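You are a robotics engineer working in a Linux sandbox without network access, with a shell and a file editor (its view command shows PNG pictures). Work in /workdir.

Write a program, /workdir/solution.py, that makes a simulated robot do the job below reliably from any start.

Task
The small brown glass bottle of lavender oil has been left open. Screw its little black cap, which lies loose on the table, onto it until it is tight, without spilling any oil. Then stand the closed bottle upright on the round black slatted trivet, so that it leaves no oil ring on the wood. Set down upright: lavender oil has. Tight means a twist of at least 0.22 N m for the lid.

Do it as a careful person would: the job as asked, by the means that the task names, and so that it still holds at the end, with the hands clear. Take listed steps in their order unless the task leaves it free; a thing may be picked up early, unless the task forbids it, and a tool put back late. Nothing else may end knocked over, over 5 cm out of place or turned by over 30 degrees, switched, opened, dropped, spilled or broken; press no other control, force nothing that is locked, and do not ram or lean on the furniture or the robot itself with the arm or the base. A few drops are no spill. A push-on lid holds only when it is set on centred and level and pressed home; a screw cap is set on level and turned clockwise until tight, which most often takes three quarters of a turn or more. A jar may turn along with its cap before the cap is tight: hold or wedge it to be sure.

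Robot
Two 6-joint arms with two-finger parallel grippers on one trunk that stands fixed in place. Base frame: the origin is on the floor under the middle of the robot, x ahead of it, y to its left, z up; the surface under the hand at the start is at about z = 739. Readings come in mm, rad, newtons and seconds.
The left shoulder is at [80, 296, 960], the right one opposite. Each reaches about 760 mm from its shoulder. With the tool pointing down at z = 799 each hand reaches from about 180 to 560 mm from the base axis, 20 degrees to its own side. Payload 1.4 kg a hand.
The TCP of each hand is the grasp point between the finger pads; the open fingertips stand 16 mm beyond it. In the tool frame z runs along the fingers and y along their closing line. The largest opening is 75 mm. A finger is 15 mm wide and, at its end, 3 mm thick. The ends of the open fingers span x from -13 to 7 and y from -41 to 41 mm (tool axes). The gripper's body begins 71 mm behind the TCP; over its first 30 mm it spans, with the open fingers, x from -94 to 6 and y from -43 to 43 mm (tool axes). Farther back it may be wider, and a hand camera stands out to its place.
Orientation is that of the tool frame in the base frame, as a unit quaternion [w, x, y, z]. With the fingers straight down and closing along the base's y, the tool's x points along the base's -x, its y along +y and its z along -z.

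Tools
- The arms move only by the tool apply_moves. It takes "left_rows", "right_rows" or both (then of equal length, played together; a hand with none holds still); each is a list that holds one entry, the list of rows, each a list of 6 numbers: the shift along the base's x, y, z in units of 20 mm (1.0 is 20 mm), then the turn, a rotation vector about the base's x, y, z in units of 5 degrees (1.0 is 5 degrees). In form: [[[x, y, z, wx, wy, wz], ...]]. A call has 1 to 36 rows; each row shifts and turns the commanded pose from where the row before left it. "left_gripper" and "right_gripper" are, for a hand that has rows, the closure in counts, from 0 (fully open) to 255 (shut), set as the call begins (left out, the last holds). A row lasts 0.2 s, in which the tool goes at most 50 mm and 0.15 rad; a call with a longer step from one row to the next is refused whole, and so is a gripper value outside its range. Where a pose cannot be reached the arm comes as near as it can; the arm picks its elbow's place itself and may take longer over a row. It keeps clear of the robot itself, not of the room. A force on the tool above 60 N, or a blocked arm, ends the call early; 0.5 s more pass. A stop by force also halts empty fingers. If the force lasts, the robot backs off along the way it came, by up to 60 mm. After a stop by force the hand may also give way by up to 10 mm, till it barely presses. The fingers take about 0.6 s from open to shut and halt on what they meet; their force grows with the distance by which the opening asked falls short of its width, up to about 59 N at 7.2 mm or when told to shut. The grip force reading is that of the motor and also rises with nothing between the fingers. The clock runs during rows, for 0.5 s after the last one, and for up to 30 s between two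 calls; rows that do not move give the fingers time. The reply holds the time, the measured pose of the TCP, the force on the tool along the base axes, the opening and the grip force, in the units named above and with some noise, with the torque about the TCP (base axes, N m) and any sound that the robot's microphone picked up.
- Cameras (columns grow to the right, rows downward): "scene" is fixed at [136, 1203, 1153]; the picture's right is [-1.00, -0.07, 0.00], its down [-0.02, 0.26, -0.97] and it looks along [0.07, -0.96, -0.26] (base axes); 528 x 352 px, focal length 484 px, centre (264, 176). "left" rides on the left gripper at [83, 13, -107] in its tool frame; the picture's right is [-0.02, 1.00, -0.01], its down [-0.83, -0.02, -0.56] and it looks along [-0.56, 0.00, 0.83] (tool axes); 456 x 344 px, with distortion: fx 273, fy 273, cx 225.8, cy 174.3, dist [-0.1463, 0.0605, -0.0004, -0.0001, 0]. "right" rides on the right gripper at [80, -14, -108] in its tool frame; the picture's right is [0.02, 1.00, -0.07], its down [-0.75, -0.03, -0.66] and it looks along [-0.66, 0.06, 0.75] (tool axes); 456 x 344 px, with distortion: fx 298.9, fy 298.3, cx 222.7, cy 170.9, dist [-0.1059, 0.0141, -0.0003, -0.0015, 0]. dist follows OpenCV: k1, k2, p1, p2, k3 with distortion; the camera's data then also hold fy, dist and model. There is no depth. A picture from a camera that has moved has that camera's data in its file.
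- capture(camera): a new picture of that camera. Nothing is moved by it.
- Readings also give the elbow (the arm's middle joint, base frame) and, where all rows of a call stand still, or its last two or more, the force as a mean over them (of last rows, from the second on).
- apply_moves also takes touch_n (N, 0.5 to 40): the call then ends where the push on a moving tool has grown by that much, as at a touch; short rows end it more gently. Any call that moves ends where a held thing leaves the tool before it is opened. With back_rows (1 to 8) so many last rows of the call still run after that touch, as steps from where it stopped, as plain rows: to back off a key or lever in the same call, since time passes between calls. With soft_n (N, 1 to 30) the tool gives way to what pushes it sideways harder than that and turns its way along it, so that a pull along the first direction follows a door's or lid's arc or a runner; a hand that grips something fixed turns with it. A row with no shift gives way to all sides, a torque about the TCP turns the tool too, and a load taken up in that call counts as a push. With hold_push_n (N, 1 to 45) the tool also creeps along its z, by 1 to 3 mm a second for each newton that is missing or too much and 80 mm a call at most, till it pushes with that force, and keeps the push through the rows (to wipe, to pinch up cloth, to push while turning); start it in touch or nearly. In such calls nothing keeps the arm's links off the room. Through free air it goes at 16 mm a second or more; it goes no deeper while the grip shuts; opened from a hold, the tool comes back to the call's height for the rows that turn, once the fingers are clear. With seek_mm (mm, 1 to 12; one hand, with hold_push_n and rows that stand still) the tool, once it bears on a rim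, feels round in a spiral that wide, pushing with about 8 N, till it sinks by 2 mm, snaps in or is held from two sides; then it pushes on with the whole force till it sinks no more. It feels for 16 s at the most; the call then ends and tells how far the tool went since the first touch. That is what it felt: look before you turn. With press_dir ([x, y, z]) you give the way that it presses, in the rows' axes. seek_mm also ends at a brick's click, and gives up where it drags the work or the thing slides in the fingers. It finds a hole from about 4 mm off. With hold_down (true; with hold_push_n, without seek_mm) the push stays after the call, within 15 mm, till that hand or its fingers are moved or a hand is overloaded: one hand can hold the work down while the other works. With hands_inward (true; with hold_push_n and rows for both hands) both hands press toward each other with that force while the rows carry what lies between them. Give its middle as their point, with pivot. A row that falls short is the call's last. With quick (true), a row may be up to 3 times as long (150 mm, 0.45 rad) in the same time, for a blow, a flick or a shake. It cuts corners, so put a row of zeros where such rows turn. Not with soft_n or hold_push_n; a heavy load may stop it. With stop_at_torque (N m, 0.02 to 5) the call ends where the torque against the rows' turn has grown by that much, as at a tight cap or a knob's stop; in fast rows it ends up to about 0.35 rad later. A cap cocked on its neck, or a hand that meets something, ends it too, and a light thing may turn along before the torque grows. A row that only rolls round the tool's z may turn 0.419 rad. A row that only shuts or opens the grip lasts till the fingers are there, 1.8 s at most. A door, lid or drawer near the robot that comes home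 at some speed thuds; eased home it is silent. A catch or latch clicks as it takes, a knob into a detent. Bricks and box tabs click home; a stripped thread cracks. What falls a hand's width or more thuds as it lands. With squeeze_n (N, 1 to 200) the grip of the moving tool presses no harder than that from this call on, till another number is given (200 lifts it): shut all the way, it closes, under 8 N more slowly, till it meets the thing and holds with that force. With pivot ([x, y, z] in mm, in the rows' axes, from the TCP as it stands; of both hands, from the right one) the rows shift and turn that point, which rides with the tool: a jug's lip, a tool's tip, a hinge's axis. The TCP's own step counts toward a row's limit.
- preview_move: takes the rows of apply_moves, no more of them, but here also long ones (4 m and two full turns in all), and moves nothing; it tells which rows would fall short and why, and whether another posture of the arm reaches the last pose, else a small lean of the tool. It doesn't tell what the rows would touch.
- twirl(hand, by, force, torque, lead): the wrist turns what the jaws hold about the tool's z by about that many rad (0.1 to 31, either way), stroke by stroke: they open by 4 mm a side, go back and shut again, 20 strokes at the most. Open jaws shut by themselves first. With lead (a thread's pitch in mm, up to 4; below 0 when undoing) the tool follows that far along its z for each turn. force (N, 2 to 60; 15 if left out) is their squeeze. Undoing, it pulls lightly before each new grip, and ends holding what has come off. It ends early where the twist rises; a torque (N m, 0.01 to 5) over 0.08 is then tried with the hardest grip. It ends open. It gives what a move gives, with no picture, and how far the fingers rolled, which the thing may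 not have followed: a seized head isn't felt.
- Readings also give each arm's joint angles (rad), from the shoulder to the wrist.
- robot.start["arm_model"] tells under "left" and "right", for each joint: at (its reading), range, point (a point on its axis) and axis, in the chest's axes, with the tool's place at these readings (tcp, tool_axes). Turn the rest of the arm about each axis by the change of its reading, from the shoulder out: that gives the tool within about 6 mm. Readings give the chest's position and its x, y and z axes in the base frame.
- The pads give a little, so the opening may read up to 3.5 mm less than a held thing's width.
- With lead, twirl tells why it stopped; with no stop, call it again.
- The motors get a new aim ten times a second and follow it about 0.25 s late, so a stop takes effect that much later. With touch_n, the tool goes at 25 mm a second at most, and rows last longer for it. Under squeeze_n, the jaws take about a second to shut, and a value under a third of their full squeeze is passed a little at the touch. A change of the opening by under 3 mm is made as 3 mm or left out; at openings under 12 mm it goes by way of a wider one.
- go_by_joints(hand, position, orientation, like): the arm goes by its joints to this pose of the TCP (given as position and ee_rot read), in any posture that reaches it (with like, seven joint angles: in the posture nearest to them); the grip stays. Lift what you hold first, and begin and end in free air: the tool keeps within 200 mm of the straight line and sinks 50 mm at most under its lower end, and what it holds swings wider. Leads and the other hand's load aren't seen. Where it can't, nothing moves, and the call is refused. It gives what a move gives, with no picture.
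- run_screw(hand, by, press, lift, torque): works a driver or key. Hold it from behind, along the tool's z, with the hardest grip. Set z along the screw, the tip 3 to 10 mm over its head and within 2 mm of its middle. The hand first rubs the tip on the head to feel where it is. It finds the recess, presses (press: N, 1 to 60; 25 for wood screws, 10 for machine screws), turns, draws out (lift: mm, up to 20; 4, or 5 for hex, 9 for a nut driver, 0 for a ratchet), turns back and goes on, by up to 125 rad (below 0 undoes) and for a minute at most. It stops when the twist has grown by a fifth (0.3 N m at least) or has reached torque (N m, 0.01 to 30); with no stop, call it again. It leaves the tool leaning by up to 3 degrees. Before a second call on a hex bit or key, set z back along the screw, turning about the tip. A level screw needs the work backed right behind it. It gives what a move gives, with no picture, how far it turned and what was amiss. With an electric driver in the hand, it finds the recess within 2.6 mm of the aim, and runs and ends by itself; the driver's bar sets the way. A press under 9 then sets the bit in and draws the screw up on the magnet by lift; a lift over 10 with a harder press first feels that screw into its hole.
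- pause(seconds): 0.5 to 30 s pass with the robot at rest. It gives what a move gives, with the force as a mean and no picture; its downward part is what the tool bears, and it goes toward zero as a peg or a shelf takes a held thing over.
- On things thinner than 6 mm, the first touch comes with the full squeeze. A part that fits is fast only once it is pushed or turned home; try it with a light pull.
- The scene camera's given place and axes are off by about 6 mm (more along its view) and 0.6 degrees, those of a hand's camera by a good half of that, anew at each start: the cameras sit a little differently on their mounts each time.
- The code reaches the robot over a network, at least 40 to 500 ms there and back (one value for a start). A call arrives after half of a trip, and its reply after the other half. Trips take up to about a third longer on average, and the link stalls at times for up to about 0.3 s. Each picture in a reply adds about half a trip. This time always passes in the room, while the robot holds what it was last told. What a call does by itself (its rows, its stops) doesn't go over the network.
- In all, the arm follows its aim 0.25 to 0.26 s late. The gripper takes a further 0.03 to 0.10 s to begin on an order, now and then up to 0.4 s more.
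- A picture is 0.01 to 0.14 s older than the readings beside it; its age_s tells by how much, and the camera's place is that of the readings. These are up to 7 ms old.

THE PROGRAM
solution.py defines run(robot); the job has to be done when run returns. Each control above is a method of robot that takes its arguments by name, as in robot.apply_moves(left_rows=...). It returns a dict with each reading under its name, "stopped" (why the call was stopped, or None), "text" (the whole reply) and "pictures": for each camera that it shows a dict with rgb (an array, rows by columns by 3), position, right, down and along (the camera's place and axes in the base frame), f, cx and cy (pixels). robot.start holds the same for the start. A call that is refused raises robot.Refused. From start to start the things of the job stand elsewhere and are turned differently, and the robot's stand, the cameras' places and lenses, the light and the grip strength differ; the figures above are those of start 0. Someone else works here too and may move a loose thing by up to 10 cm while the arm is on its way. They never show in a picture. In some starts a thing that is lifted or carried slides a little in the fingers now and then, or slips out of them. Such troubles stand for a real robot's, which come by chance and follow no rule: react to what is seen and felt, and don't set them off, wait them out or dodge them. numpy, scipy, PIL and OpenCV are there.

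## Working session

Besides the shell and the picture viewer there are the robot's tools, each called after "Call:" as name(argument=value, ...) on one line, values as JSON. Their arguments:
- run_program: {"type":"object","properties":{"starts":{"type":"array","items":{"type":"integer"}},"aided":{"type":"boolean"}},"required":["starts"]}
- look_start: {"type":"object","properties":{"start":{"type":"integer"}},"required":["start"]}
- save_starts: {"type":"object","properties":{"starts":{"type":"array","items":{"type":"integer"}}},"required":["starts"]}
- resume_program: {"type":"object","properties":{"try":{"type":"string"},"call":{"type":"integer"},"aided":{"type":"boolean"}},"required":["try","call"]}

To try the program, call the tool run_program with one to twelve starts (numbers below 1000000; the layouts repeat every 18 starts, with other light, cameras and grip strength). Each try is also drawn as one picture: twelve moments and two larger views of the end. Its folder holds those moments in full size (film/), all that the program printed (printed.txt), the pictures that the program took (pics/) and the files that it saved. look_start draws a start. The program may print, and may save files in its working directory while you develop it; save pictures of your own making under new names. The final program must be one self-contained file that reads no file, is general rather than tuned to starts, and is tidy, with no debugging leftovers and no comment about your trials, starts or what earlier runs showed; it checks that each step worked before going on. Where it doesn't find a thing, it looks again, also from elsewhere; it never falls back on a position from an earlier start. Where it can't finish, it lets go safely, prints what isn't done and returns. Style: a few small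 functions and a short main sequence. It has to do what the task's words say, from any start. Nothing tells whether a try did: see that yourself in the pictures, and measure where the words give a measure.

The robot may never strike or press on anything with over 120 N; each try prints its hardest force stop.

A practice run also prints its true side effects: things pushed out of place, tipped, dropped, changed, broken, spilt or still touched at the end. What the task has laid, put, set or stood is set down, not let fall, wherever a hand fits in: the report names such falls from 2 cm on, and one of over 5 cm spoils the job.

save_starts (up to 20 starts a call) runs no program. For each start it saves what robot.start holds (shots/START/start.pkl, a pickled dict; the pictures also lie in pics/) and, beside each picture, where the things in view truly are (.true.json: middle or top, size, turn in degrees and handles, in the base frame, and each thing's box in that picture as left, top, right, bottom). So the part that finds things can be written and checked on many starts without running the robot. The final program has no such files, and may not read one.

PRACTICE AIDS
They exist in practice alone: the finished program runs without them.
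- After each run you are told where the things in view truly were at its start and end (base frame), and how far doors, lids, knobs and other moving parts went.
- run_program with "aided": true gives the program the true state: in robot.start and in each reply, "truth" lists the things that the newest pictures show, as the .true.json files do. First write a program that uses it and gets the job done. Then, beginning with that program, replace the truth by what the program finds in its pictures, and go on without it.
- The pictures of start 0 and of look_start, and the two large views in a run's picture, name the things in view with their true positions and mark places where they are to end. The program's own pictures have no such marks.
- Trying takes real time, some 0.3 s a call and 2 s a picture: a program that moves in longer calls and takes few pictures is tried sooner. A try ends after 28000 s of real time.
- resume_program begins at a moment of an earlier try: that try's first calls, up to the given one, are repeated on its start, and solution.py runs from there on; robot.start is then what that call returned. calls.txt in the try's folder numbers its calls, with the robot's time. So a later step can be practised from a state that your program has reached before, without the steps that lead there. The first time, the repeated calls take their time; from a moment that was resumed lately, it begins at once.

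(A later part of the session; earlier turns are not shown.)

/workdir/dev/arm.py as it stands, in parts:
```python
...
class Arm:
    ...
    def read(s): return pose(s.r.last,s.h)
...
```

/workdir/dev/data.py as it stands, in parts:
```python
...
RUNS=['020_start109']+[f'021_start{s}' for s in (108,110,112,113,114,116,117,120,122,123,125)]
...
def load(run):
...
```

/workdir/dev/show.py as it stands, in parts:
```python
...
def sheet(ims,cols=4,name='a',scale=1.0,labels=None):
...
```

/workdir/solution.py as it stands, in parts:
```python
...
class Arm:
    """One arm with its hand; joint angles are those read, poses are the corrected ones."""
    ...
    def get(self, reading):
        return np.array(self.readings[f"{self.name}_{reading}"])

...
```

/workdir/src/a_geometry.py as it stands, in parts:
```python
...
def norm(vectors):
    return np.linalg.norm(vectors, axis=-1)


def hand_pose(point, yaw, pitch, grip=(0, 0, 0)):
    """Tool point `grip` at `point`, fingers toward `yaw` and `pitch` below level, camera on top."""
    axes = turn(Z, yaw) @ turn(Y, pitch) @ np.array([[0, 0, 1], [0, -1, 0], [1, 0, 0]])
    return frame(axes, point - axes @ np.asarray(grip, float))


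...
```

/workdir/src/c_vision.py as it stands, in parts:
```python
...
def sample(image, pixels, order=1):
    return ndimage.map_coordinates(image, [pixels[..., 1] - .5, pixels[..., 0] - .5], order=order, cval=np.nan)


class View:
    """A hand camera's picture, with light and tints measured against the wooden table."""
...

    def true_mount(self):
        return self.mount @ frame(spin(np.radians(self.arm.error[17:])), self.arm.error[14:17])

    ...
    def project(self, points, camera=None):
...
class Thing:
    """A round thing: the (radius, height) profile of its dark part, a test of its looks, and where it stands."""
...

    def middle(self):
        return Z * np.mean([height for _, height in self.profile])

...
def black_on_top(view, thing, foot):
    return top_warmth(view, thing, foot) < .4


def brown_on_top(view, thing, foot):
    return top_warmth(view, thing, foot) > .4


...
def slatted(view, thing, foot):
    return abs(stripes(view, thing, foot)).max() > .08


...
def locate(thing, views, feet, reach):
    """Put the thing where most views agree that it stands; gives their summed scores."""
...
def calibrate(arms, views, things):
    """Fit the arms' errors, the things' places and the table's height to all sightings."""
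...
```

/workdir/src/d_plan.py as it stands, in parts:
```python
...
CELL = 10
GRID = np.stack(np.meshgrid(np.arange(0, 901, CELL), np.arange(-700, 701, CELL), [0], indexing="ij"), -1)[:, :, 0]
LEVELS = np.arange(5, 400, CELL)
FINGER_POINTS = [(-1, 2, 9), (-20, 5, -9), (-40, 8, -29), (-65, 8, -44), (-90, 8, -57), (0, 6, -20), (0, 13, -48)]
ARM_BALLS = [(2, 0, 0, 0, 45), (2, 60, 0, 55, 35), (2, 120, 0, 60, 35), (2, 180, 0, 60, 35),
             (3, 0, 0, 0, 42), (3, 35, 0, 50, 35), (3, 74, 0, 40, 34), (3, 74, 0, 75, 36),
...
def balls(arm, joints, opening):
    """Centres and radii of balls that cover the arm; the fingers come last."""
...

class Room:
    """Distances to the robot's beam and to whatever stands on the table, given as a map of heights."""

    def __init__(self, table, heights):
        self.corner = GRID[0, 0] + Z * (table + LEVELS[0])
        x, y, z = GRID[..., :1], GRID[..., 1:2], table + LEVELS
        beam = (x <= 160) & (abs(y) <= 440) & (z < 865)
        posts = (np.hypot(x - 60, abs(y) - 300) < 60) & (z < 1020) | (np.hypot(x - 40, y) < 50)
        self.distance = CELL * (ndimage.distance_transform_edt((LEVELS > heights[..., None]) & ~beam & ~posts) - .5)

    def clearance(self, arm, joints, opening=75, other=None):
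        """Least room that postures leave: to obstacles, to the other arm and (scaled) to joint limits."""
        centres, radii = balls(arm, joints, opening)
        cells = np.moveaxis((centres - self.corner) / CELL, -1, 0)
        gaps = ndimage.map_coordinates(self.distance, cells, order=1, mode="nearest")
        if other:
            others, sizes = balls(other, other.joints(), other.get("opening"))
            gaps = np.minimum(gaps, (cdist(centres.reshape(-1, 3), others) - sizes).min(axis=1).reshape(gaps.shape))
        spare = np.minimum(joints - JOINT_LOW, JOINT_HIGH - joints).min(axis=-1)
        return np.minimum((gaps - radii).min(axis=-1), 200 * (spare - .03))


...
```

```bash
cd /workdir; cat dev/e8.py dev/data.py dev/t5.py dev/t6.py; cat show.py dev/show.py 2>/dev/null
```

```text
def run(robot):
    rd=dict(robot.start); L,R=Arm(robot,rd,'left'),Arm(robot,rd,'right')
    room=Room(739,np.where(abs(GRID[...,1])>450,300,190))
    T={}
    for a,b in ((L,R),(R,L)): travel(a,b,room,rest_posture(a))
    taken={'left':[],'right':[]}
    def look(a,b,t):
        q=viewpoint(a,b,room,np.array([t[0],t[1],739.]),taken[a.name] if len(t)>2 else [])
        if q is None: print('none',a.name,t); return
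        travel(a,b,room,q); taken[a.name].append(q); o=robot.capture(camera=a.name)
        for n in ('lid','lavender oil bottle','trivet'):
            if truth(o,n): T[n]=np.array(truth(o,n)['centre'])
    for a,b in ((L,R),(R,L)):
        for t in ((340,250),(500,100),(280,20)): look(a,b,(t[0],t[1]*a.side))
        B=T['lavender oil bottle']; C=T.get('lid',B)
        for i in range(4): look(a,b,B+(C-B)*(.2,.8)[i%2])
        travel(a,b,room,rest_posture(a))
import pickle,glob,numpy as np,cv2,sys
sys.path.insert(0,'/workdir/dev')
from show import sheet
RUNS=['020_start109']+[f'021_start{s}' for s in (108,110,112,113,114,116,117,120,122,123,125)]
NAMES={'cap':'lid','bottle':'lavender oil bottle','trivet':'trivet'}
def load(run):
    log=pickle.load(open(f'/workdir/runs/{run}/log.pkl','rb')); last=log[0][2]; V=[]; T={}
    for i,(n,k,o) in enumerate(log):
        if 'left_position' in o: last=o
        tr=o.get('truth',[]); tr=tr if isinstance(tr,list) else tr.get('things',[])
        for t in tr:
            for a,b in NAMES.items():
                if t['name']==b and 'centre' in t and a not in T: T[a]=np.array(t['centre'])-[0,0,t['size'][2]/2]; T[a+'_size']=t['size']; T[a+'_yaw']=t['yaw']
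        for c,p in o.get('pictures',{}).items():
            if c!='scene': V.append((c,p,last))
    return V,T
from data import *
import time
for f in sorted(glob.glob('/workdir/src/[abcd]*.py')): exec(open(f).read())
np.set_printoptions(precision=1, suppress=True, linewidth=200)
def solve(run):
    TH=dict(cap=Thing('cap',((11.6,0),(11.6,17.5)),.8),bottle=Thing('bottle',((16,38),(16,47),(13.5,54),(9,77),(8.5,80)),.7,True),trivet=Thing('trivet',((90,12),(90,16)),.4))
    V,T=load(run); rd={}; rd.update(V[0][2]); A={c:Arm(None,rd,c) for c in ('left','right')}; views=[]
    feet=[np.array([x,y,739.]) for x in range(200,800,80) for y in range(-480,481,80)]
    for c,p,o in V: rd.update(o); views.append(View(A[c],p)); views[-1].rgb=p['rgb']
    for t in TH.values():
        S=[s for s in (sight(v,t,feet,45) for v in views) if s.score>t.sure]; F=np.array([s.foot for s in S]); near=cdist(F,F)<60
        b=(near@[s.score for s in S]).argmax(); t.sightings=[s for s,n in zip(S,near[b]) if n]; t.foot=F[near[b]].mean(0)
    tz=739
    for it in range(2):
        tz=calibrate(list(A.values()),views,list(TH.values()),tz)
        if it==0:
          for t in TH.values():
            t.sightings=[s for s in (sight(v,t,[t.foot],5) for v in views) if s.score>t.sure]; t.size=np.median([s.size for s in t.sightings])
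    return A,views,TH,T,tz
if __name__=='__main__':
  ALL={}
  for run in RUNS:
    t0=time.time(); A,views,TH,T,tz=ALL[run]=solve(run)
    print(run,round(time.time()-t0),' '.join(f"{k} n{len(t.sightings)} e{t.foot-T.get(k,t.foot)} r{np.median([norm(s.view.project(t.foot+t.middle())-s.pixel) for s in t.sightings]):.2f} s{t.size*2*t.profile[0][0]/T.get(k+'_size',[24])[0]:.2f}" for k,t in TH.items()))
  pickle.dump(ALL,open('/tmp/all.pkl','wb'))
from t5 import *
ALL=pickle.load(open('/tmp/all.pkl','rb')); ims=[]; H={}
E=np.array([a.error for A,*_ in ALL.values() for a in A.values()]); print(E.mean(0),E.std(0),sep='\n')
for run,(A,views,TH,T,tz) in ALL.items():
    t0=time.time(); h=H[run]=height_map(views,tz)
    im=cv2.applyColorMap(np.clip(np.sqrt(h/300)*255,0,255).astype(np.uint8),cv2.COLORMAP_TURBO)[::-1,::-1,::-1]; ims.append(cv2.resize(im,None,fx=4,fy=4,interpolation=0))
print(time.time()-t0); pickle.dump(H,open('/tmp/h.pkl','wb'))
sheet(ims,cols=3,labels=[int(r[9:])%18 for r in ALL])
import sys,pickle,numpy as np,cv2
def pics(run):
    L=pickle.load(open(f'/workdir/runs/{run}/log.pkl','rb'))
    return [(i,c,p) for i,(n,k,o) in enumerate(L) for c,p in o.get('pictures',{}).items()]
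def sheet(ims,cols=4,name='a',scale=1.0,labels=None):
    h=max(i.shape[0] for i in ims);w=max(i.shape[1] for i in ims)
    rows=(len(ims)+cols-1)//cols
    m=np.zeros((rows*h,cols*w,3),np.uint8)
    for k,i in enumerate(ims):
        if i.ndim==2: i=np.dstack([i]*3)
        m[k//cols*h:k//cols*h+i.shape[0],k%cols*w:k%cols*w+i.shape[1]]=i
        if labels: cv2.putText(m,str(labels[k]),(k%cols*w+3,k//cols*h+16),0,0.55,(0,255,255),2)
    if scale!=1: m=cv2.resize(m,None,fx=scale,fy=scale,interpolation=cv2.INTER_AREA if scale<1 else cv2.INTER_CUBIC)
    cv2.imwrite(f'/workdir/v/{name}.png',m[:,:,::-1])
if __name__=='__main__':
    P=pics(sys.argv[1]); sl=eval('np.s_['+(sys.argv[2] if len(sys.argv)>2 else ':')+']')
    P=P[sl] if isinstance(sl,slice) else [P[i] for i in sl]
    sheet([p['rgb'] for i,c,p in P],cols=int(sys.argv[4]) if len(sys.argv)>4 else 4,scale=float(sys.argv[3]) if len(sys.argv)>3 else 0.7,labels=[f'{i}{c[0]}' for i,c,p in P])
```

```bash
cd /workdir && cat dev/t7.py dev/e4lib.py dev/e4.py dev/e5.py dev/e7lib.py dev/e7.py; ls runs; cat runs/021_start108/printed.txt | head -20; ls runs/021_start108
```

```text
import glob,numpy as np
for f in sorted(glob.glob('/workdir/src/[a]*.py')): exec(open(f).read())
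from scipy.spatial import cKDTree
np.set_printoptions(precision=0, suppress=True, linewidth=200)
def box(lo,hi,s=2.5): return np.stack(np.meshgrid(*[np.linspace(a,b,int((b-a)/s)+2) for a,b in zip(lo,hi)]),-1).reshape(-1,3)
def hand(op,side):
    P=box([-97.5,0,-71],[6,21,16.5],1.5); P=P[(P[:,2]<=np.interp(P[:,0],[-97.5,-45,-7.5],[-52,-25,16.5]))&(P[:,1]<=np.interp(P[:,2],[-52,0,16.5],[21,6,3]))]
    F=np.vstack([P+[0,op/2,0],(P+[0,op/2,0])*[1,-1,1]])
    B=box([-75,-31,-200],[-13,31,-85],3); B=B[np.hypot(B[:,0]+44,B[:,1])<30]
    C=box([-12]*3,[12]*3)@turn(Y,-37).T+[86,10*side,-115]
    return F,np.vstack([box([-94,-50,-85],[6,50,-71]),B,C,box([-20,10*side-5,-126],[80,10*side+5,-116])])
print('delta',np.arange(-135,136,15))
for hp,hh in ((40,42),(44,35),(48,28)):
  H=hand_pose(Z*hh,180,hp,[0,0,8]); HF,HB=[place(H,x) for x in hand(31,1)]; tF,tB=cKDTree(HF),cKDTree(HB); print('holder',hp,'low',HF[:,2].min().round(1))
  for cp in (55,62,70,77):
    a=[];b=[]
    for d in np.arange(-135,136,15):
        Q=hand_pose(Z*76,d,cp,[-3,0,10]); F,B=[place(Q,x) for x in hand(34,-1)]; F=F[norm(F[:,:2])<70]
        a.append(tF.query(F[::3],distance_upper_bound=30)[0].min()); b.append(tB.query(np.vstack([F,B])[::3],distance_upper_bound=40)[0].min())
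    print(' ',cp,'fing',np.array(a)[9:],'body',np.array(b))
def st(r,tag,cam="left"):
    o=r.capture(camera=cam); b=truth(o,"lavender oil bottle"); c=truth(o,"lid"); l=r.last
    print(f'{tag:8}',l['time'],'B',b and (b['centre'],b['tilt'],b['yaw']),'C',c and (c['centre'],c.get('tilt'),c.get('yaw'),c.get('now')),'op',l['left_opening'],l['right_opening'],'F',l['right_force'],l['right_moment'])
    return b,c
def fine(a,p,R,n=3,**k):
    a.go(p,R,**k); q,Q=a.inv(np.array(p,float),R)
    for i in range(n):
        m,M=a.read()
        if np.abs(m-q).max()<.5: break
        a.line(a.cmd[0]+(q-m)*.9,rot(rotvec(Q@M.T)*.7)@a.cmd[1])
    print('   fine',i,a.read()[0]-q)

G=np.array([-3,0,10.])
def orbit(a,deg,step=5,dz=0,**k):
    p,R=a.cmd; t,T=model(a.h,ik(a.h,p,R),a.x); c=t+T@G; n=int(np.ceil(abs(deg)/step)); P=[]
    for i in range(1,n+1):
        Q=rot(Z*np.radians(deg*i/n))@T; P.append(a.inv(c-Q@G+Z*dz*i/n,Q))
    return a.send(P,**k)
def prep(r,off=(0,0)):
    L,R,b=setup(r); tz=b[2]
    c=np.array(truth(r.capture(camera="scene"),"lid")["centre"])
    L.go([350,220,960],aim(200,80)); Q=aim(170,70); R.go(c+[20,0,150],Q); R.grip(45); fine(R,c-Q@G+[0,0,25],Q); R.line(R.cmd[0]-[0,0,25],R.cmd[1],step=8); R.grip(0); print(Q.T@(c-R.pose()[0]))
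    R.go(c+[0,0,80],Q); R.go(c+[20,-100,130],Q)
    H=aim(252,40); p=b+[0,0,42]-H[:,2]*8
    L.go(p+[0,0,130],H); L.go(p+[0,0,10],H); fine(L,p,H); st(r,'pre')
    L.grip(0); st(r,'held')
    Q=aim(160,70); top=b+[0,0,89]-Q@G
    R.go(top+[-10,-50,25],Q); R.go(top+[0,0,15],Q); B,C=st(r,'above',"right"); r.capture(camera="scene")
    d=np.array(B['centre'])+[*off,54]-C['centre']; fine(R,R.pose()[0]+d,Q); B,C=st(r,'near',"right"); r.capture(camera="left")
    return L,R,b
def main(r):
    L,R,b=prep(r)
    for i in range(5):
        R.line(R.cmd[0]-[0,0,4],R.cmd[1]); st(r,'down',"right")
    r.capture(camera="scene")
    for k in range(5):
        for i in range(2):
            orbit(R,-30); st(r,'turn',"right")
        r.capture(camera="scene")
        if k==0: R.line(R.read()[0],R.cmd[1])
        R.grip(36); st(r,'open'); orbit(R,60,7); R.grip(0)
def rel(r,R,tag):
    o=r.capture(camera="right"); B=truth(o,"lavender oil bottle"); C=truth(o,"lid"); print(tag,(rot(Z*np.radians(20))@(np.array(C['centre'])-B['centre'])).round(1),B['centre'],B['tilt'],C.get('tilt'),R.get('force')); return B,C
def main(r):
    r.pause(seconds=.5)
    L,R,b=setup(r)
    B,C=rel(r,R,'start'); Q=aim(160,85); f=-rot(Z*np.radians(160))@X; s=np.cross(Z,f)
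    R.line(R.cmd[0]+[0,0,15],R.cmd[1])
    for off in [(0,0),(0,3),(3,-3),(-3,-2),(0,4.5)]:
        B,C=rel(r,R,'up'); p,T=R.pose(); g=T.T@(np.array(C['centre'])-p)
        c=np.array(B['centre'])+f*(off[0]-7.3)+s*off[1]+Z*55
        fine(R,c-Q@g,Q); B,C=rel(r,R,'near')
        def mv(d,dp=0,**k):
            p,T=R.cmd; T2=rot(s*np.radians(dp))@T; R.line(p+T@g-T2@g+d,T2,**k)
        mv(-Z*14,step=3); rel(r,R,' down')
        mv(f*7,step=2); rel(r,R,' fwd')
        mv(f*7,step=2); rel(r,R,' fwd')
        mv(Z*3,15,step=2,turn=.05); rel(r,R,' level')
        mv(Z*28-f*7,step=5)
D=np.radians([.3,.8,-.9,.6,.4,.4])*1.15
class DArm(Arm):
    def path(s,poses,settle=5,free=True,**k):
        poses=[s.inv(*q) for q in poses]; poses+=poses[-1:]*settle
        P=[chain(s.h,ik(s.h,*q)+D*(-1)**i)[:2] for i,q in enumerate(poses)]+poses[-1:]
        s.send(P,rest=0,**k)
        if free: s.cmd=s.read()
    def at(s): return model(s.h,ik(s.h,*s.cmd),s.x)
    def to(s,c,Q,g,step=5.,turn=.07,**k):
        p,T=s.at(); c0=p+T@g; w=rotvec(Q@T.T); n=int(max(1,np.ceil(np.linalg.norm(c-c0)/step),np.ceil(np.linalg.norm(w)/turn)))
        s.path([(c0+(c-c0)*t-rot(w*t)@T@g,rot(w*t)@T) for t in np.arange(1,n+1)/n],**k)
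        p,T=s.pose(); return p+T@g-c
def rel(r,R,tag,e=None):
    o=r.capture(camera="right"); B=truth(o,"lavender oil bottle"); C=truth(o,"lid"); print(tag,(np.array(C['centre'])-B['centre']).round(1),B['centre'],B['tilt'],C.get('tilt'),R.get('force')[2],e if e is None else e.round(1)); return B,C
def main(r):
    r.pause(seconds=.5)
    L,R,b=setup(r); R.__class__=DArm
    B,C=rel(r,R,'start'); Q=aim(140,70); Q2=aim(140,85); f=-rot(Z*np.radians(140))@X; s=np.cross(Z,f); print(f,s)
    p,T=R.pose(); g=T.T@(np.array(C['centre'])-p); m=np.array(B['centre'])+[0,0,49]
    R.to(m+Z*15,T,g)
    for i in range(2): B,C=rel(r,R,'hover',R.to(m+Z*12,Q,g))
    p,T=R.pose(); g=T.T@(np.array(C['centre'])-p-Z*9)
    for off in [(0,0),(0,3),(3,-3),(-3,-2),(0,5)]:
        m=np.array(B['centre'])+f*off[0]+s*off[1]+Z*40
        R.to(m+Z*12-5*f,Q2,g); rel(r,R,'near',R.to(m+Z*7-5*f,Q2,g))
        rel(r,R,' down',R.to(m-Z*9-5*f,Q2,g,step=2,free=False,settle=2))
        rel(r,R,' fwd',R.to(m-Z*9+6*f,Q2,g,step=1,free=False,settle=2))
        rel(r,R,' level',R.to(m-Z*9+6*f,Q,g,turn=.03,free=False))
        R.to(m+Z*15,Q,g,step=3); B,C=rel(r,R,'up')
002_start17
004_start2
005_start21
005_start3
005_start39
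006_start21
007_start39
007_start57
007_start75
008_start13
008_start14
008_start16
008_start7
009_start21
010_start21
011_start21
012_start21
013_start21
014_start21
015_start21
016_start21
017_start21
018_start21
019_start21
020_start109
021_start108
021_start110
021_start112
021_start113
021_start114
021_start116
021_start117
021_start120
021_start122
021_start123
021_start125
calls.txt
film
film.png
log.pkl
pics
printed.txt
solution.py
```

View /workdir/start0/pics/000_scene.png

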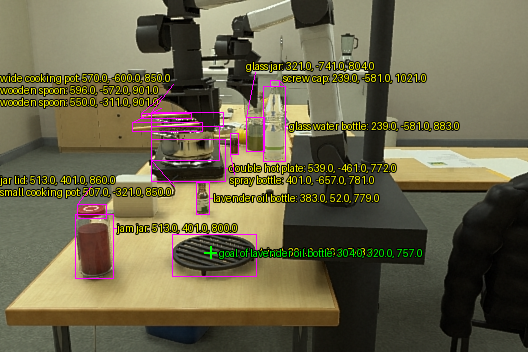

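```bash
cd /workdir && python3 - <<'E'
import re
s=open('src/c_vision.py').read()
s=s.replace("foot) < .4\n","foot) < .45\n").replace("foot) > .4\n","foot) > .45\n").replace(".max() > .08",".max() > .06")
open('src/c_vision.py','w').write(s)
E
cat > dev/t5.py <<'E'
from data import *
import time
for f in sorted(glob.glob('/workdir/src/[abcd]*.py')): exec(open(f).read())
np.set_printoptions(precision=1, suppress=True, linewidth=200)
def solve(run):
    TH=dict(cap=Thing('cap',((11.2,0),(11.2,17.5)),black_on_top,.8),bottle=Thing('bottle',((15.6,38),(15.6,47),(13.2,54),(8.8,77),(8.3,80)),brown_on_top,.7),trivet=Thing('trivet',((90,12),(90,16)),slatted,.4))
    V,T=load(run); rd={}; rd.update(V[0][2]); A={c:Arm(None,rd,c) for c in ('left','right')}; views=[]
    feet=[np.array([x,y,739.]) for x in range(200,800,80) for y in range(-480,481,80)]
    for c,p,o in V: rd.update(o); views.append(View(A[c],p)); views[-1].rgb=p['rgb']
    for t in TH.values(): locate(t,views,feet,45)
    for it in range(2):
        calibrate(list(A.values()),views,list(TH.values()))
        if it==0:
          for t in TH.values():
            locate(t,views,[t.foot],5); t.size=np.median([s.size for s in t.sightings])
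    return A,views,TH,T,TH['cap'].foot[2]
if __name__=='__main__':
  ALL={}
  for run in RUNS:
    t0=time.time(); A,views,TH,T,tz=ALL[run]=solve(run)
    print(run,round(time.time()-t0),' '.join(f"{k} n{len(t.sightings)} e{t.foot-T.get(k,t.foot)} r{np.median([norm(s.view.project(t.foot+t.middle())-s.pixel) for s in t.sightings]):.2f} s{t.size*2*t.profile[0][0]/T.get(k+'_size',[24])[0]:.2f}" for k,t in TH.items()))
  pickle.dump(ALL,open('/tmp/all.pkl','wb'))
E
cd dev && python3 t5.py && python3 show.py 021_start114 : 0.8 4
```

```text
020_start109 14 cap n11 e[ 1.1 -2.9 -1.1] r0.39 s0.93 bottle n7 e[ 3.2 -6.3 -1.1] r0.58 s0.95 trivet n5 e[ 2.9 -1.4 -1.6] r0.87 s1.02
021_start108 10 cap n9 e[-0.1 -5.3 -2.7] r0.46 s0.92 bottle n10 e[ 0.9 -4.7 -2.7] r0.43 s0.96 trivet n6 e[ 1.5 -2.6 -2.2] r1.76 s1.00
021_start110 11 cap n9 e[-2.3 -2.9 -1.4] r0.32 s0.94 bottle n12 e[-1.1 -3.6 -1.4] r0.32 s0.97 trivet n6 e[-1.9 -2.5 -1.9] r0.75 s1.01
021_start112 11 cap n12 e[ 1.2  0.8 -4.1] r0.56 s0.93 bottle n10 e[ 1.4  1.1 -4.1] r0.63 s0.97 trivet n9 e[ 0.3  3.1 -4.1] r0.94 s1.01
021_start113 11 cap n11 e[ 1.7 -3.1 -1.5] r0.32 s0.92 bottle n11 e[ 1.7 -2.4 -1.5] r0.37 s0.96 trivet n2 e[ 1.2 -1.  -2. ] r2.14 s1.00
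021_start114 12 cap n12 e[-4.9 -0.5 -7.5] r0.37 s0.93 bottle n11 e[-4.  -1.1 -7.5] r0.45 s0.96 trivet n9 e[-4.4  0.5 -8. ] r0.70 s1.01
021_start116 11 cap n12 e[ 1.4 -0.2 -1.5] r0.45 s0.93 bottle n11 e[ 2.5 -0.7 -1.5] r0.33 s0.97 trivet n4 e[ 1.8  3.2 -1. ] r0.75 s1.02
021_start117 11 cap n9 e[ 1.1  1.  -2.5] r0.29 s0.93 bottle n8 e[ 3.   1.2 -2.5] r0.38 s0.96 trivet n2 e[-0.4  3.4 -2.5] r0.78 s1.01
021_start120 12 cap n12 e[ 1.1 -4.3 -1.7] r0.18 s0.93 bottle n9 e[ 1.4 -4.8 -1.7] r0.30 s0.95 trivet n10 e[ 1.4 -3.6 -2.2] r0.52 s1.01
021_start122 13 cap n10 e[ 0.4  0.7 -3.8] r0.35 s0.93 bottle n10 e[ 1.5  2.3 -3.8] r0.28 s0.96 trivet n5 e[ 0.6  2.6 -3.3] r0.64 s1.01
021_start123 11 cap n12 e[-0.8  1.5 -4.7] r0.39 s0.93 bottle n9 e[ 0.1  0.9 -4.7] r0.43 s0.97 trivet n5 e[-2.8  2.8 -5.2] r1.60 s1.02
021_start125 13 cap n11 e[3.9 2.1 3.2] r0.38 s0.91 bottle n11 e[3.5 2.5 3.2] r0.43 s0.95 trivet n1 e[3.9 0.9 2.7] r0.00 s1.00
```

View /workdir/v/a.png

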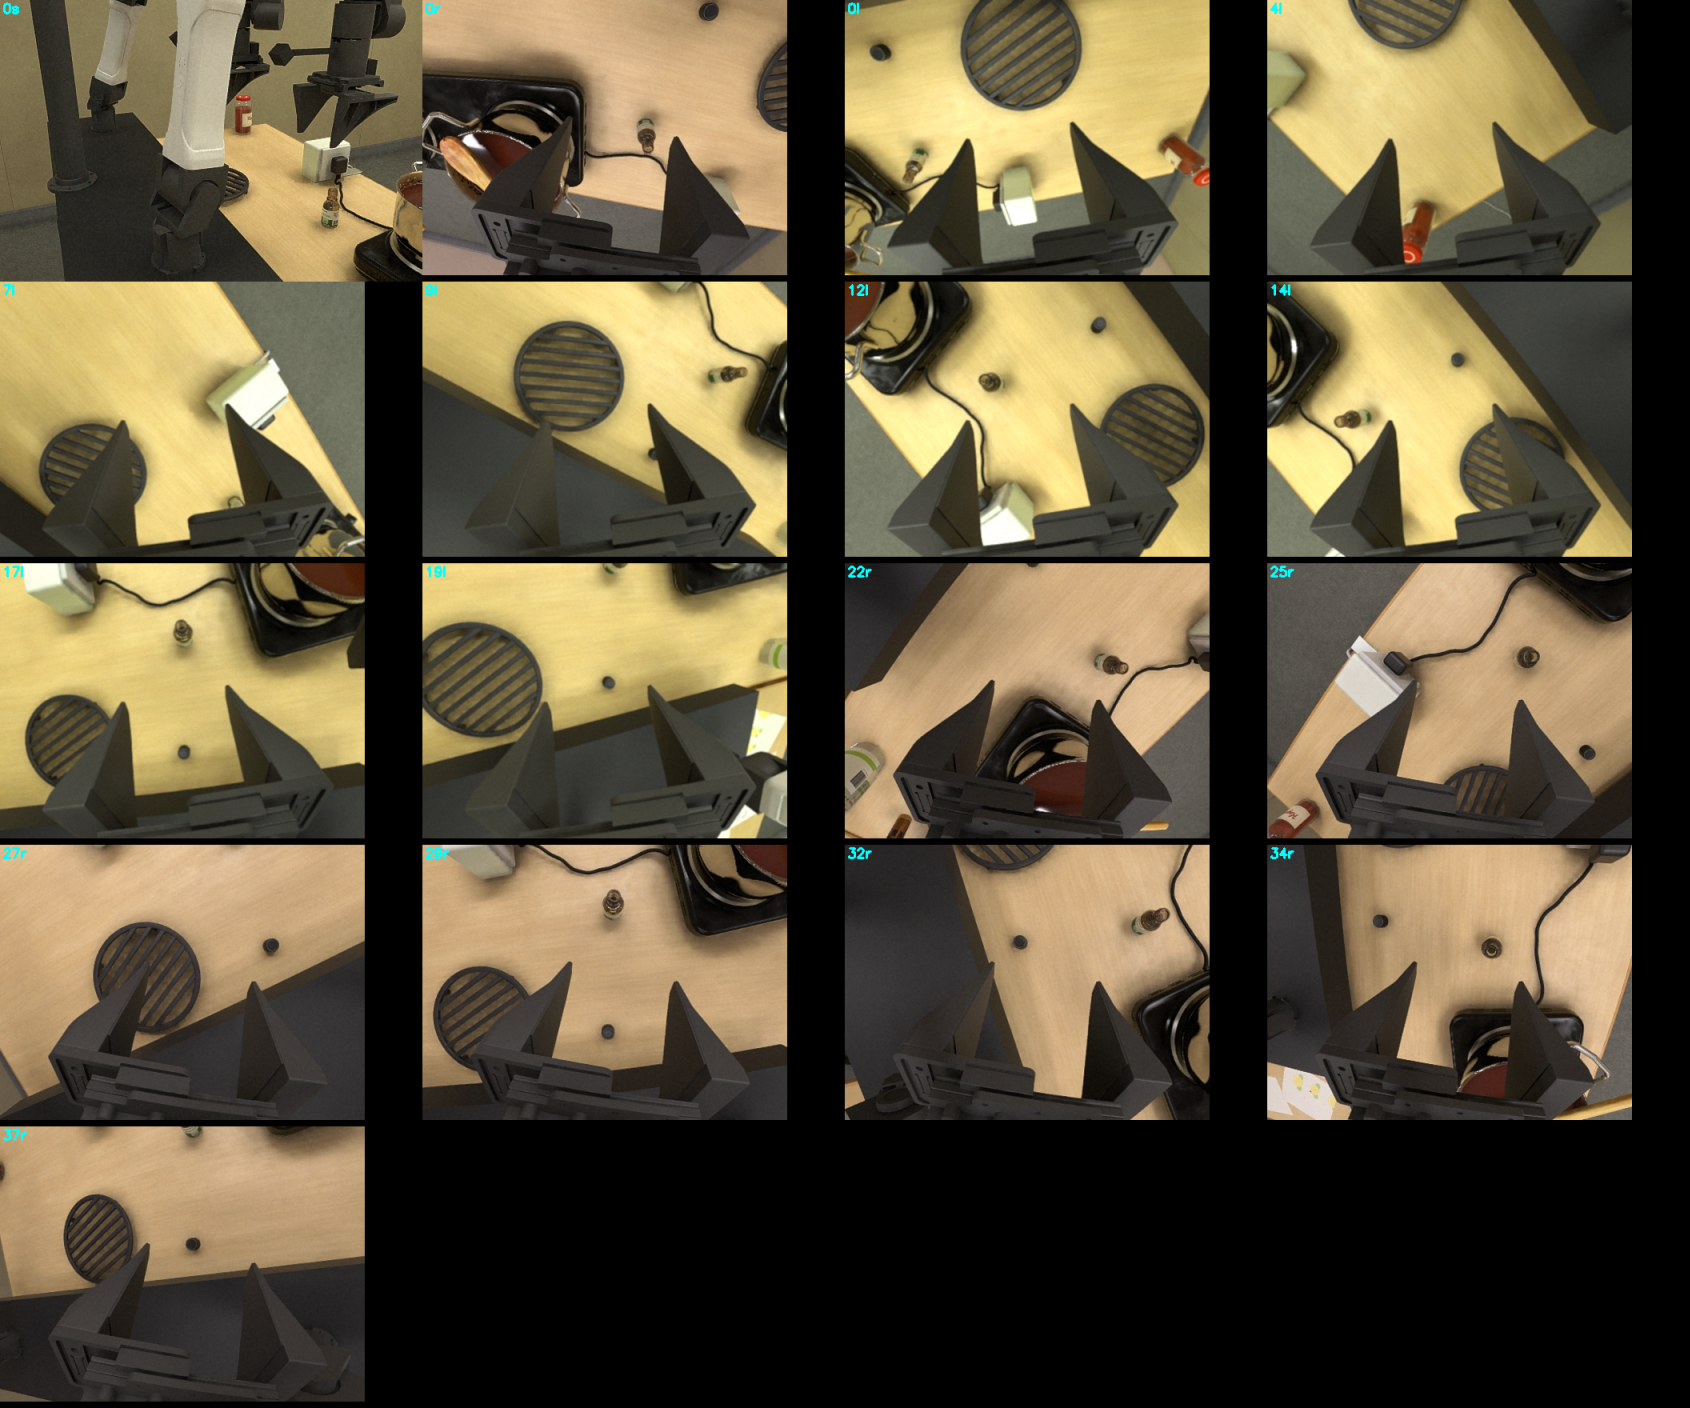

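```bash
cd /workdir/dev && cat > t6.py <<'E'
from t5 import *
ALL=pickle.load(open('/tmp/all.pkl','rb')); ims=[]; H={}
def height_map(views, table, things):
    points = GRID[:, :, None] + np.outer(table + np.array([0, 35, 70]), Z)
    votes = []
    for view in views:
        wood = (abs(view.red + .02) < .06) & (abs(view.yellow - 1.04) < .26) & (view.light > -.9)
        patches, _ = ndimage.label(ndimage.binary_erosion(wood, iterations=2))
        wood = (patches > 0) & (np.bincount(patches.ravel())[patches] > 4000)
        votes.append(sample(np.float32(wood), view.project(points), 0) - .2)
    filled = np.nansum(votes, axis=0) <= 0
    for thing in things:
        filled[norm(GRID - thing.foot * [1, 1, 0]) < thing.profile[0][0] * thing.size + 25] = False
    filled[GRID[..., 0] < 200] = False
    bulky = filled[..., 1:].any(axis=-1) | ndimage.binary_opening(filled[..., 0], np.ones((4, 4)))
    return np.where(ndimage.binary_dilation(bulky), 200, 10 * filled[..., 0])
for run,(A,views,TH,T,tz) in ALL.items():
    t0=time.time(); h=H[run]=height_map(views,tz,TH.values()); h=h.copy()
    for t in TH.values(): h[norm(GRID - t.foot * [1, 1, 0]) < t.profile[0][0] * t.size]=t.profile[-1][1]
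    im=cv2.applyColorMap(np.clip(np.sqrt(h/300)*255,0,255).astype(np.uint8),cv2.COLORMAP_TURBO)[::-1,::-1,::-1]; ims.append(cv2.resize(im,None,fx=3,fy=3,interpolation=0))
print(time.time()-t0); pickle.dump(H,open('/tmp/h.pkl','wb'))
sheet(ims,cols=3,labels=[int(r[9:])%18 for r in ALL])
E
python3 t6.py
```

```text
0.07014226913452148
```

View /workdir/v/a.png

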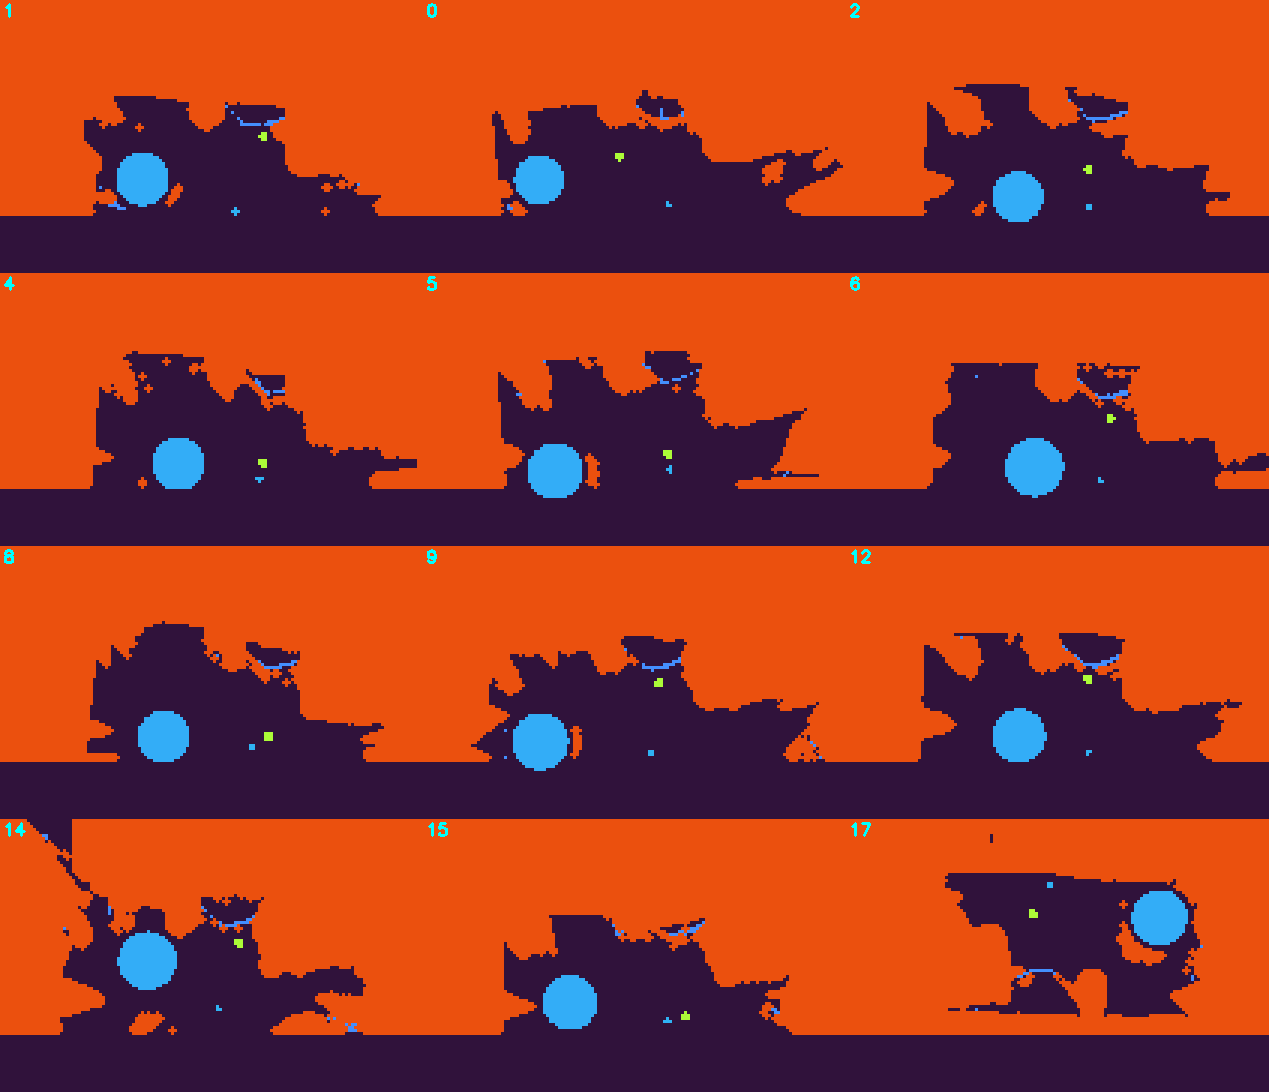

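```bash
cd /workdir/dev && python3 - <<'E'
s=open('t6.py').read()
s=s.replace("np.array([0, 35, 70])","np.array([0, 25, 50])")
s=s.replace("    bulky = filled[..., 1:].any(axis=-1) | ndimage.binary_opening(filled[..., 0], np.ones((4, 4)))\n","    bulky = ndimage.binary_opening(filled, np.ones((4, 4, 1))).any(axis=-1)\n")
open('t6.py','w').write(s)
E
python3 t6.py
```

```text
0.07743096351623535
```

View /workdir/v/a.png

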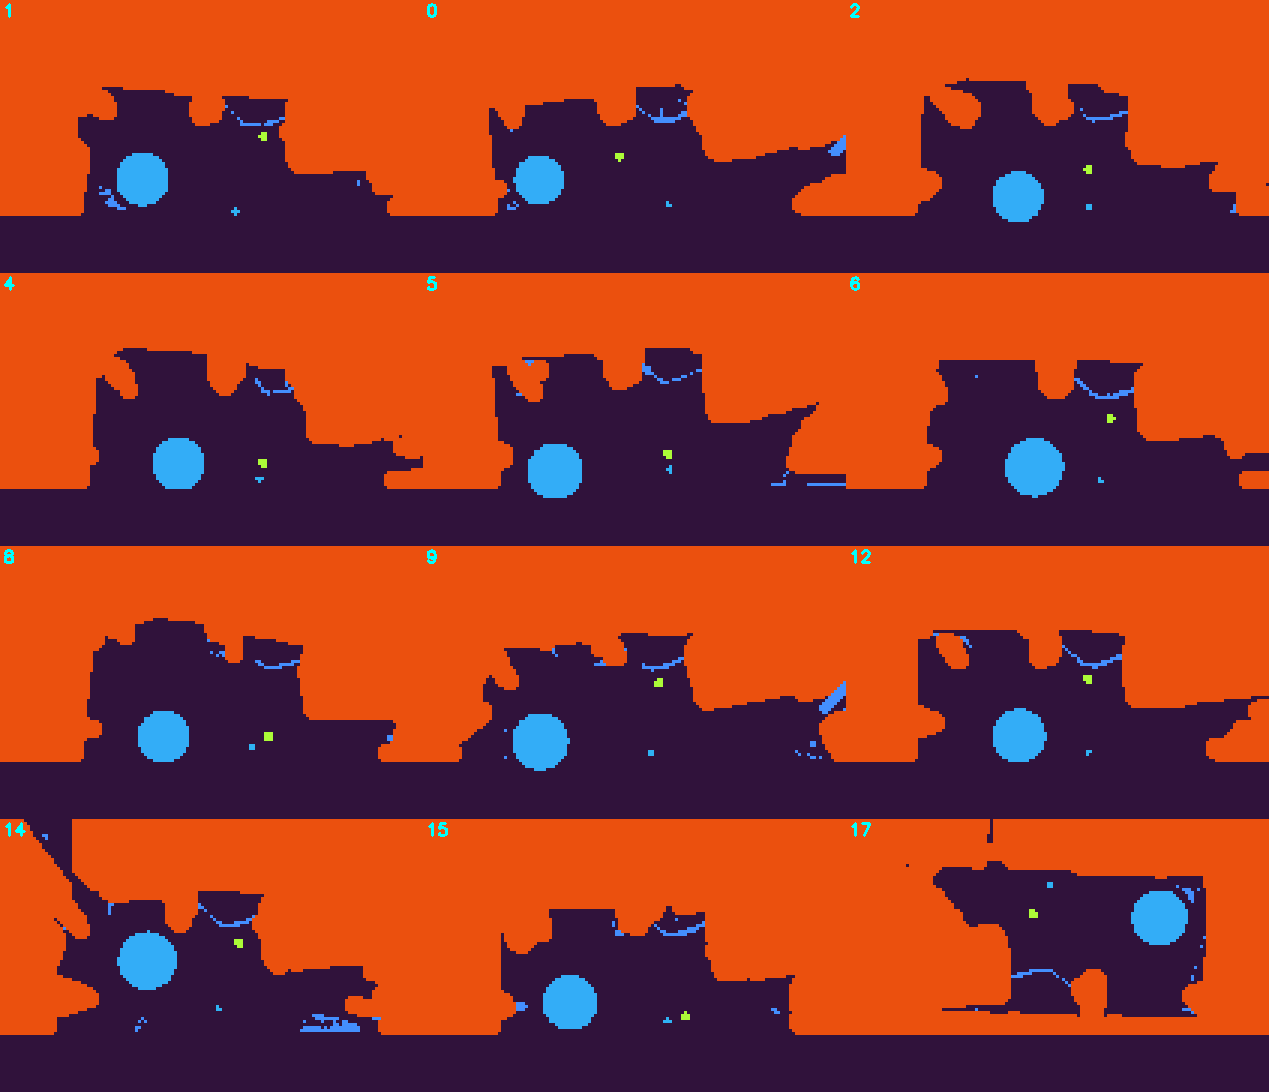

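```bash
cd /workdir && python3 - <<'E'
s=open('src/d_plan.py').read()
a=s.index('def height_map'); b=s.index('class Room')
s=s[:a]+'''def height_map(views, table, things):
    """Heights of the other things on the table; whatever is broad and not bare wood counts as tall."""
    points = GRID[:, :, None] + np.outer(table + np.array([0, 25, 50]), Z)
    filled = np.nansum([sample(view.bare_wood(), view.project(points), 0) - .2 for view in views], axis=0) <= 0
    filled[GRID[..., 0] < 200] = False
    for thing in things:
        filled[norm((GRID - thing.foot)[..., :2]) < thing.radius() + 25] = False
    broad = ndimage.binary_opening(filled, np.ones((4, 4, 1))).any(axis=-1)
    return np.where(ndimage.binary_dilation(broad), TALL, CELL * filled[..., 0])


'''+s[b:]
s=s.replace("LEVELS = np.arange(5, 400, CELL)\n","LEVELS = np.arange(5, 400, CELL)\nTALL = np.where(abs(GRID[..., 1]) > 450, 300, 190)\n")
open('src/d_plan.py','w').write(s)
s=open('src/c_vision.py').read()
s=s.replace('''    def true_mount(self):''','''    def bare_wood(self):
        wood = (abs(self.red + .02) < .06) & (abs(self.yellow - 1.04) < .26) & (self.light > -.9)
        patches, _ = ndimage.label(ndimage.binary_erosion(wood, iterations=2))
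        return np.float32((patches > 0) & (np.bincount(patches.ravel())[patches] > 4000))

    def true_mount(self):''')
s=s.replace('''    def middle(self):''','''    def radius(self):
        return self.profile[0][0] * self.size

    def middle(self):''')
open('src/c_vision.py','w').write(s)
E
cd dev && cat > t8.py <<'E'
from t5 import *
ALL=pickle.load(open('/tmp/all.pkl','rb'))
A,views,TH,T,tz=ALL['021_start110']; L,R=A['left'],A['right']
TIP=[-7.5,0,16.5]; foot=np.array([400,0,739.])
d=np.arange(-120,121,10); print(d)
for h,c,hy in ((L,R,290),(R,L,70)):
  H,r=balls(h,h.solve(hand_pose(foot+Z*27,hy,44,TIP)),31)
  for cp in (47,55,62,70,77):
    C,r2=balls(c,c.solve(hand_pose(foot+Z*69,hy+180+d,cp,TIP)),34)
    g=norm(C[:,:,None]-H)-r-r2[:,None]
    print(cp,g[:,8:,8:].min(axis=(1,2)).round())
E
python3 t8.py
```

```text
[-120 -110 -100  -90  -80  -70  -60  -50  -40  -30  -20  -10    0   10   20   30   40   50   60   70   80   90  100  110  120]
47 [ -5.  -1.   0.   3.   7.  10.   9.   8.   8.   9.  10.  12.  14.  12.  10.   9.  14.   9.  17.  23.  17.  13.   8.  -8. -20.]
55 [ -3.   0.   2.   4.   9.  11.   9.   8.   8.   8.   9.  11.  13.  11.  10.   8.   8.   7.  10.  15.  19.  13.   4.  -8. -18.]
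62 [ -1.   4.   4.   6.   9.  11.   9.   8.   8.   7.   7.   6.   6.   7.   8.   8.   8.  13.   4.   9.  11.  10.   6.  -6. -15.]
70 [-7. -3. -1.  2.  6. 10. 10.  8.  7.  7.  6.  4.  3.  3.  4.  6.  7.  8. 12.  5.  4.  2.  0. -2. -9.]
77 [-8. -9. -8. -7. -4. -1.  3.  7.  7.  7.  6.  4.  4.  4.  5.  7.  7.  8. 10. 12.  8.  1. -4. -6. -7.]
47 [-18.  -7.   8.  13.  17.  22.  17.   8.  15.   9.  10.  12.  14.  12.  10.   9.   8.   8.   9.  10.   7.   3.   0.  -1.  -5.]
55 [-17.  -7.   3.  13.  19.  15.   9.   8.   8.   8.  10.  11.  13.  11.   9.   8.   8.   8.   9.  11.   9.   4.   2.   0.  -3.]
62 [-14.  -5.   7.  10.  12.   8.   4.  12.   8.   8.   8.   7.   6.   6.   7.   7.   8.   8.   9.  11.   9.   6.   4.   4.  -1.]
70 [-8. -1.  0.  2.  3.  5. 12.  8.  7.  6.  4.  3.  3.  4.  6.  7.  7.  8. 10. 10.  6.  2. -1. -3. -7.]
77 [-7. -6. -4.  1.  8. 12. 10.  8.  7.  7.  5.  4.  4.  4.  6.  7.  7.  7.  3. -1. -4. -7. -8. -9. -8.]
```

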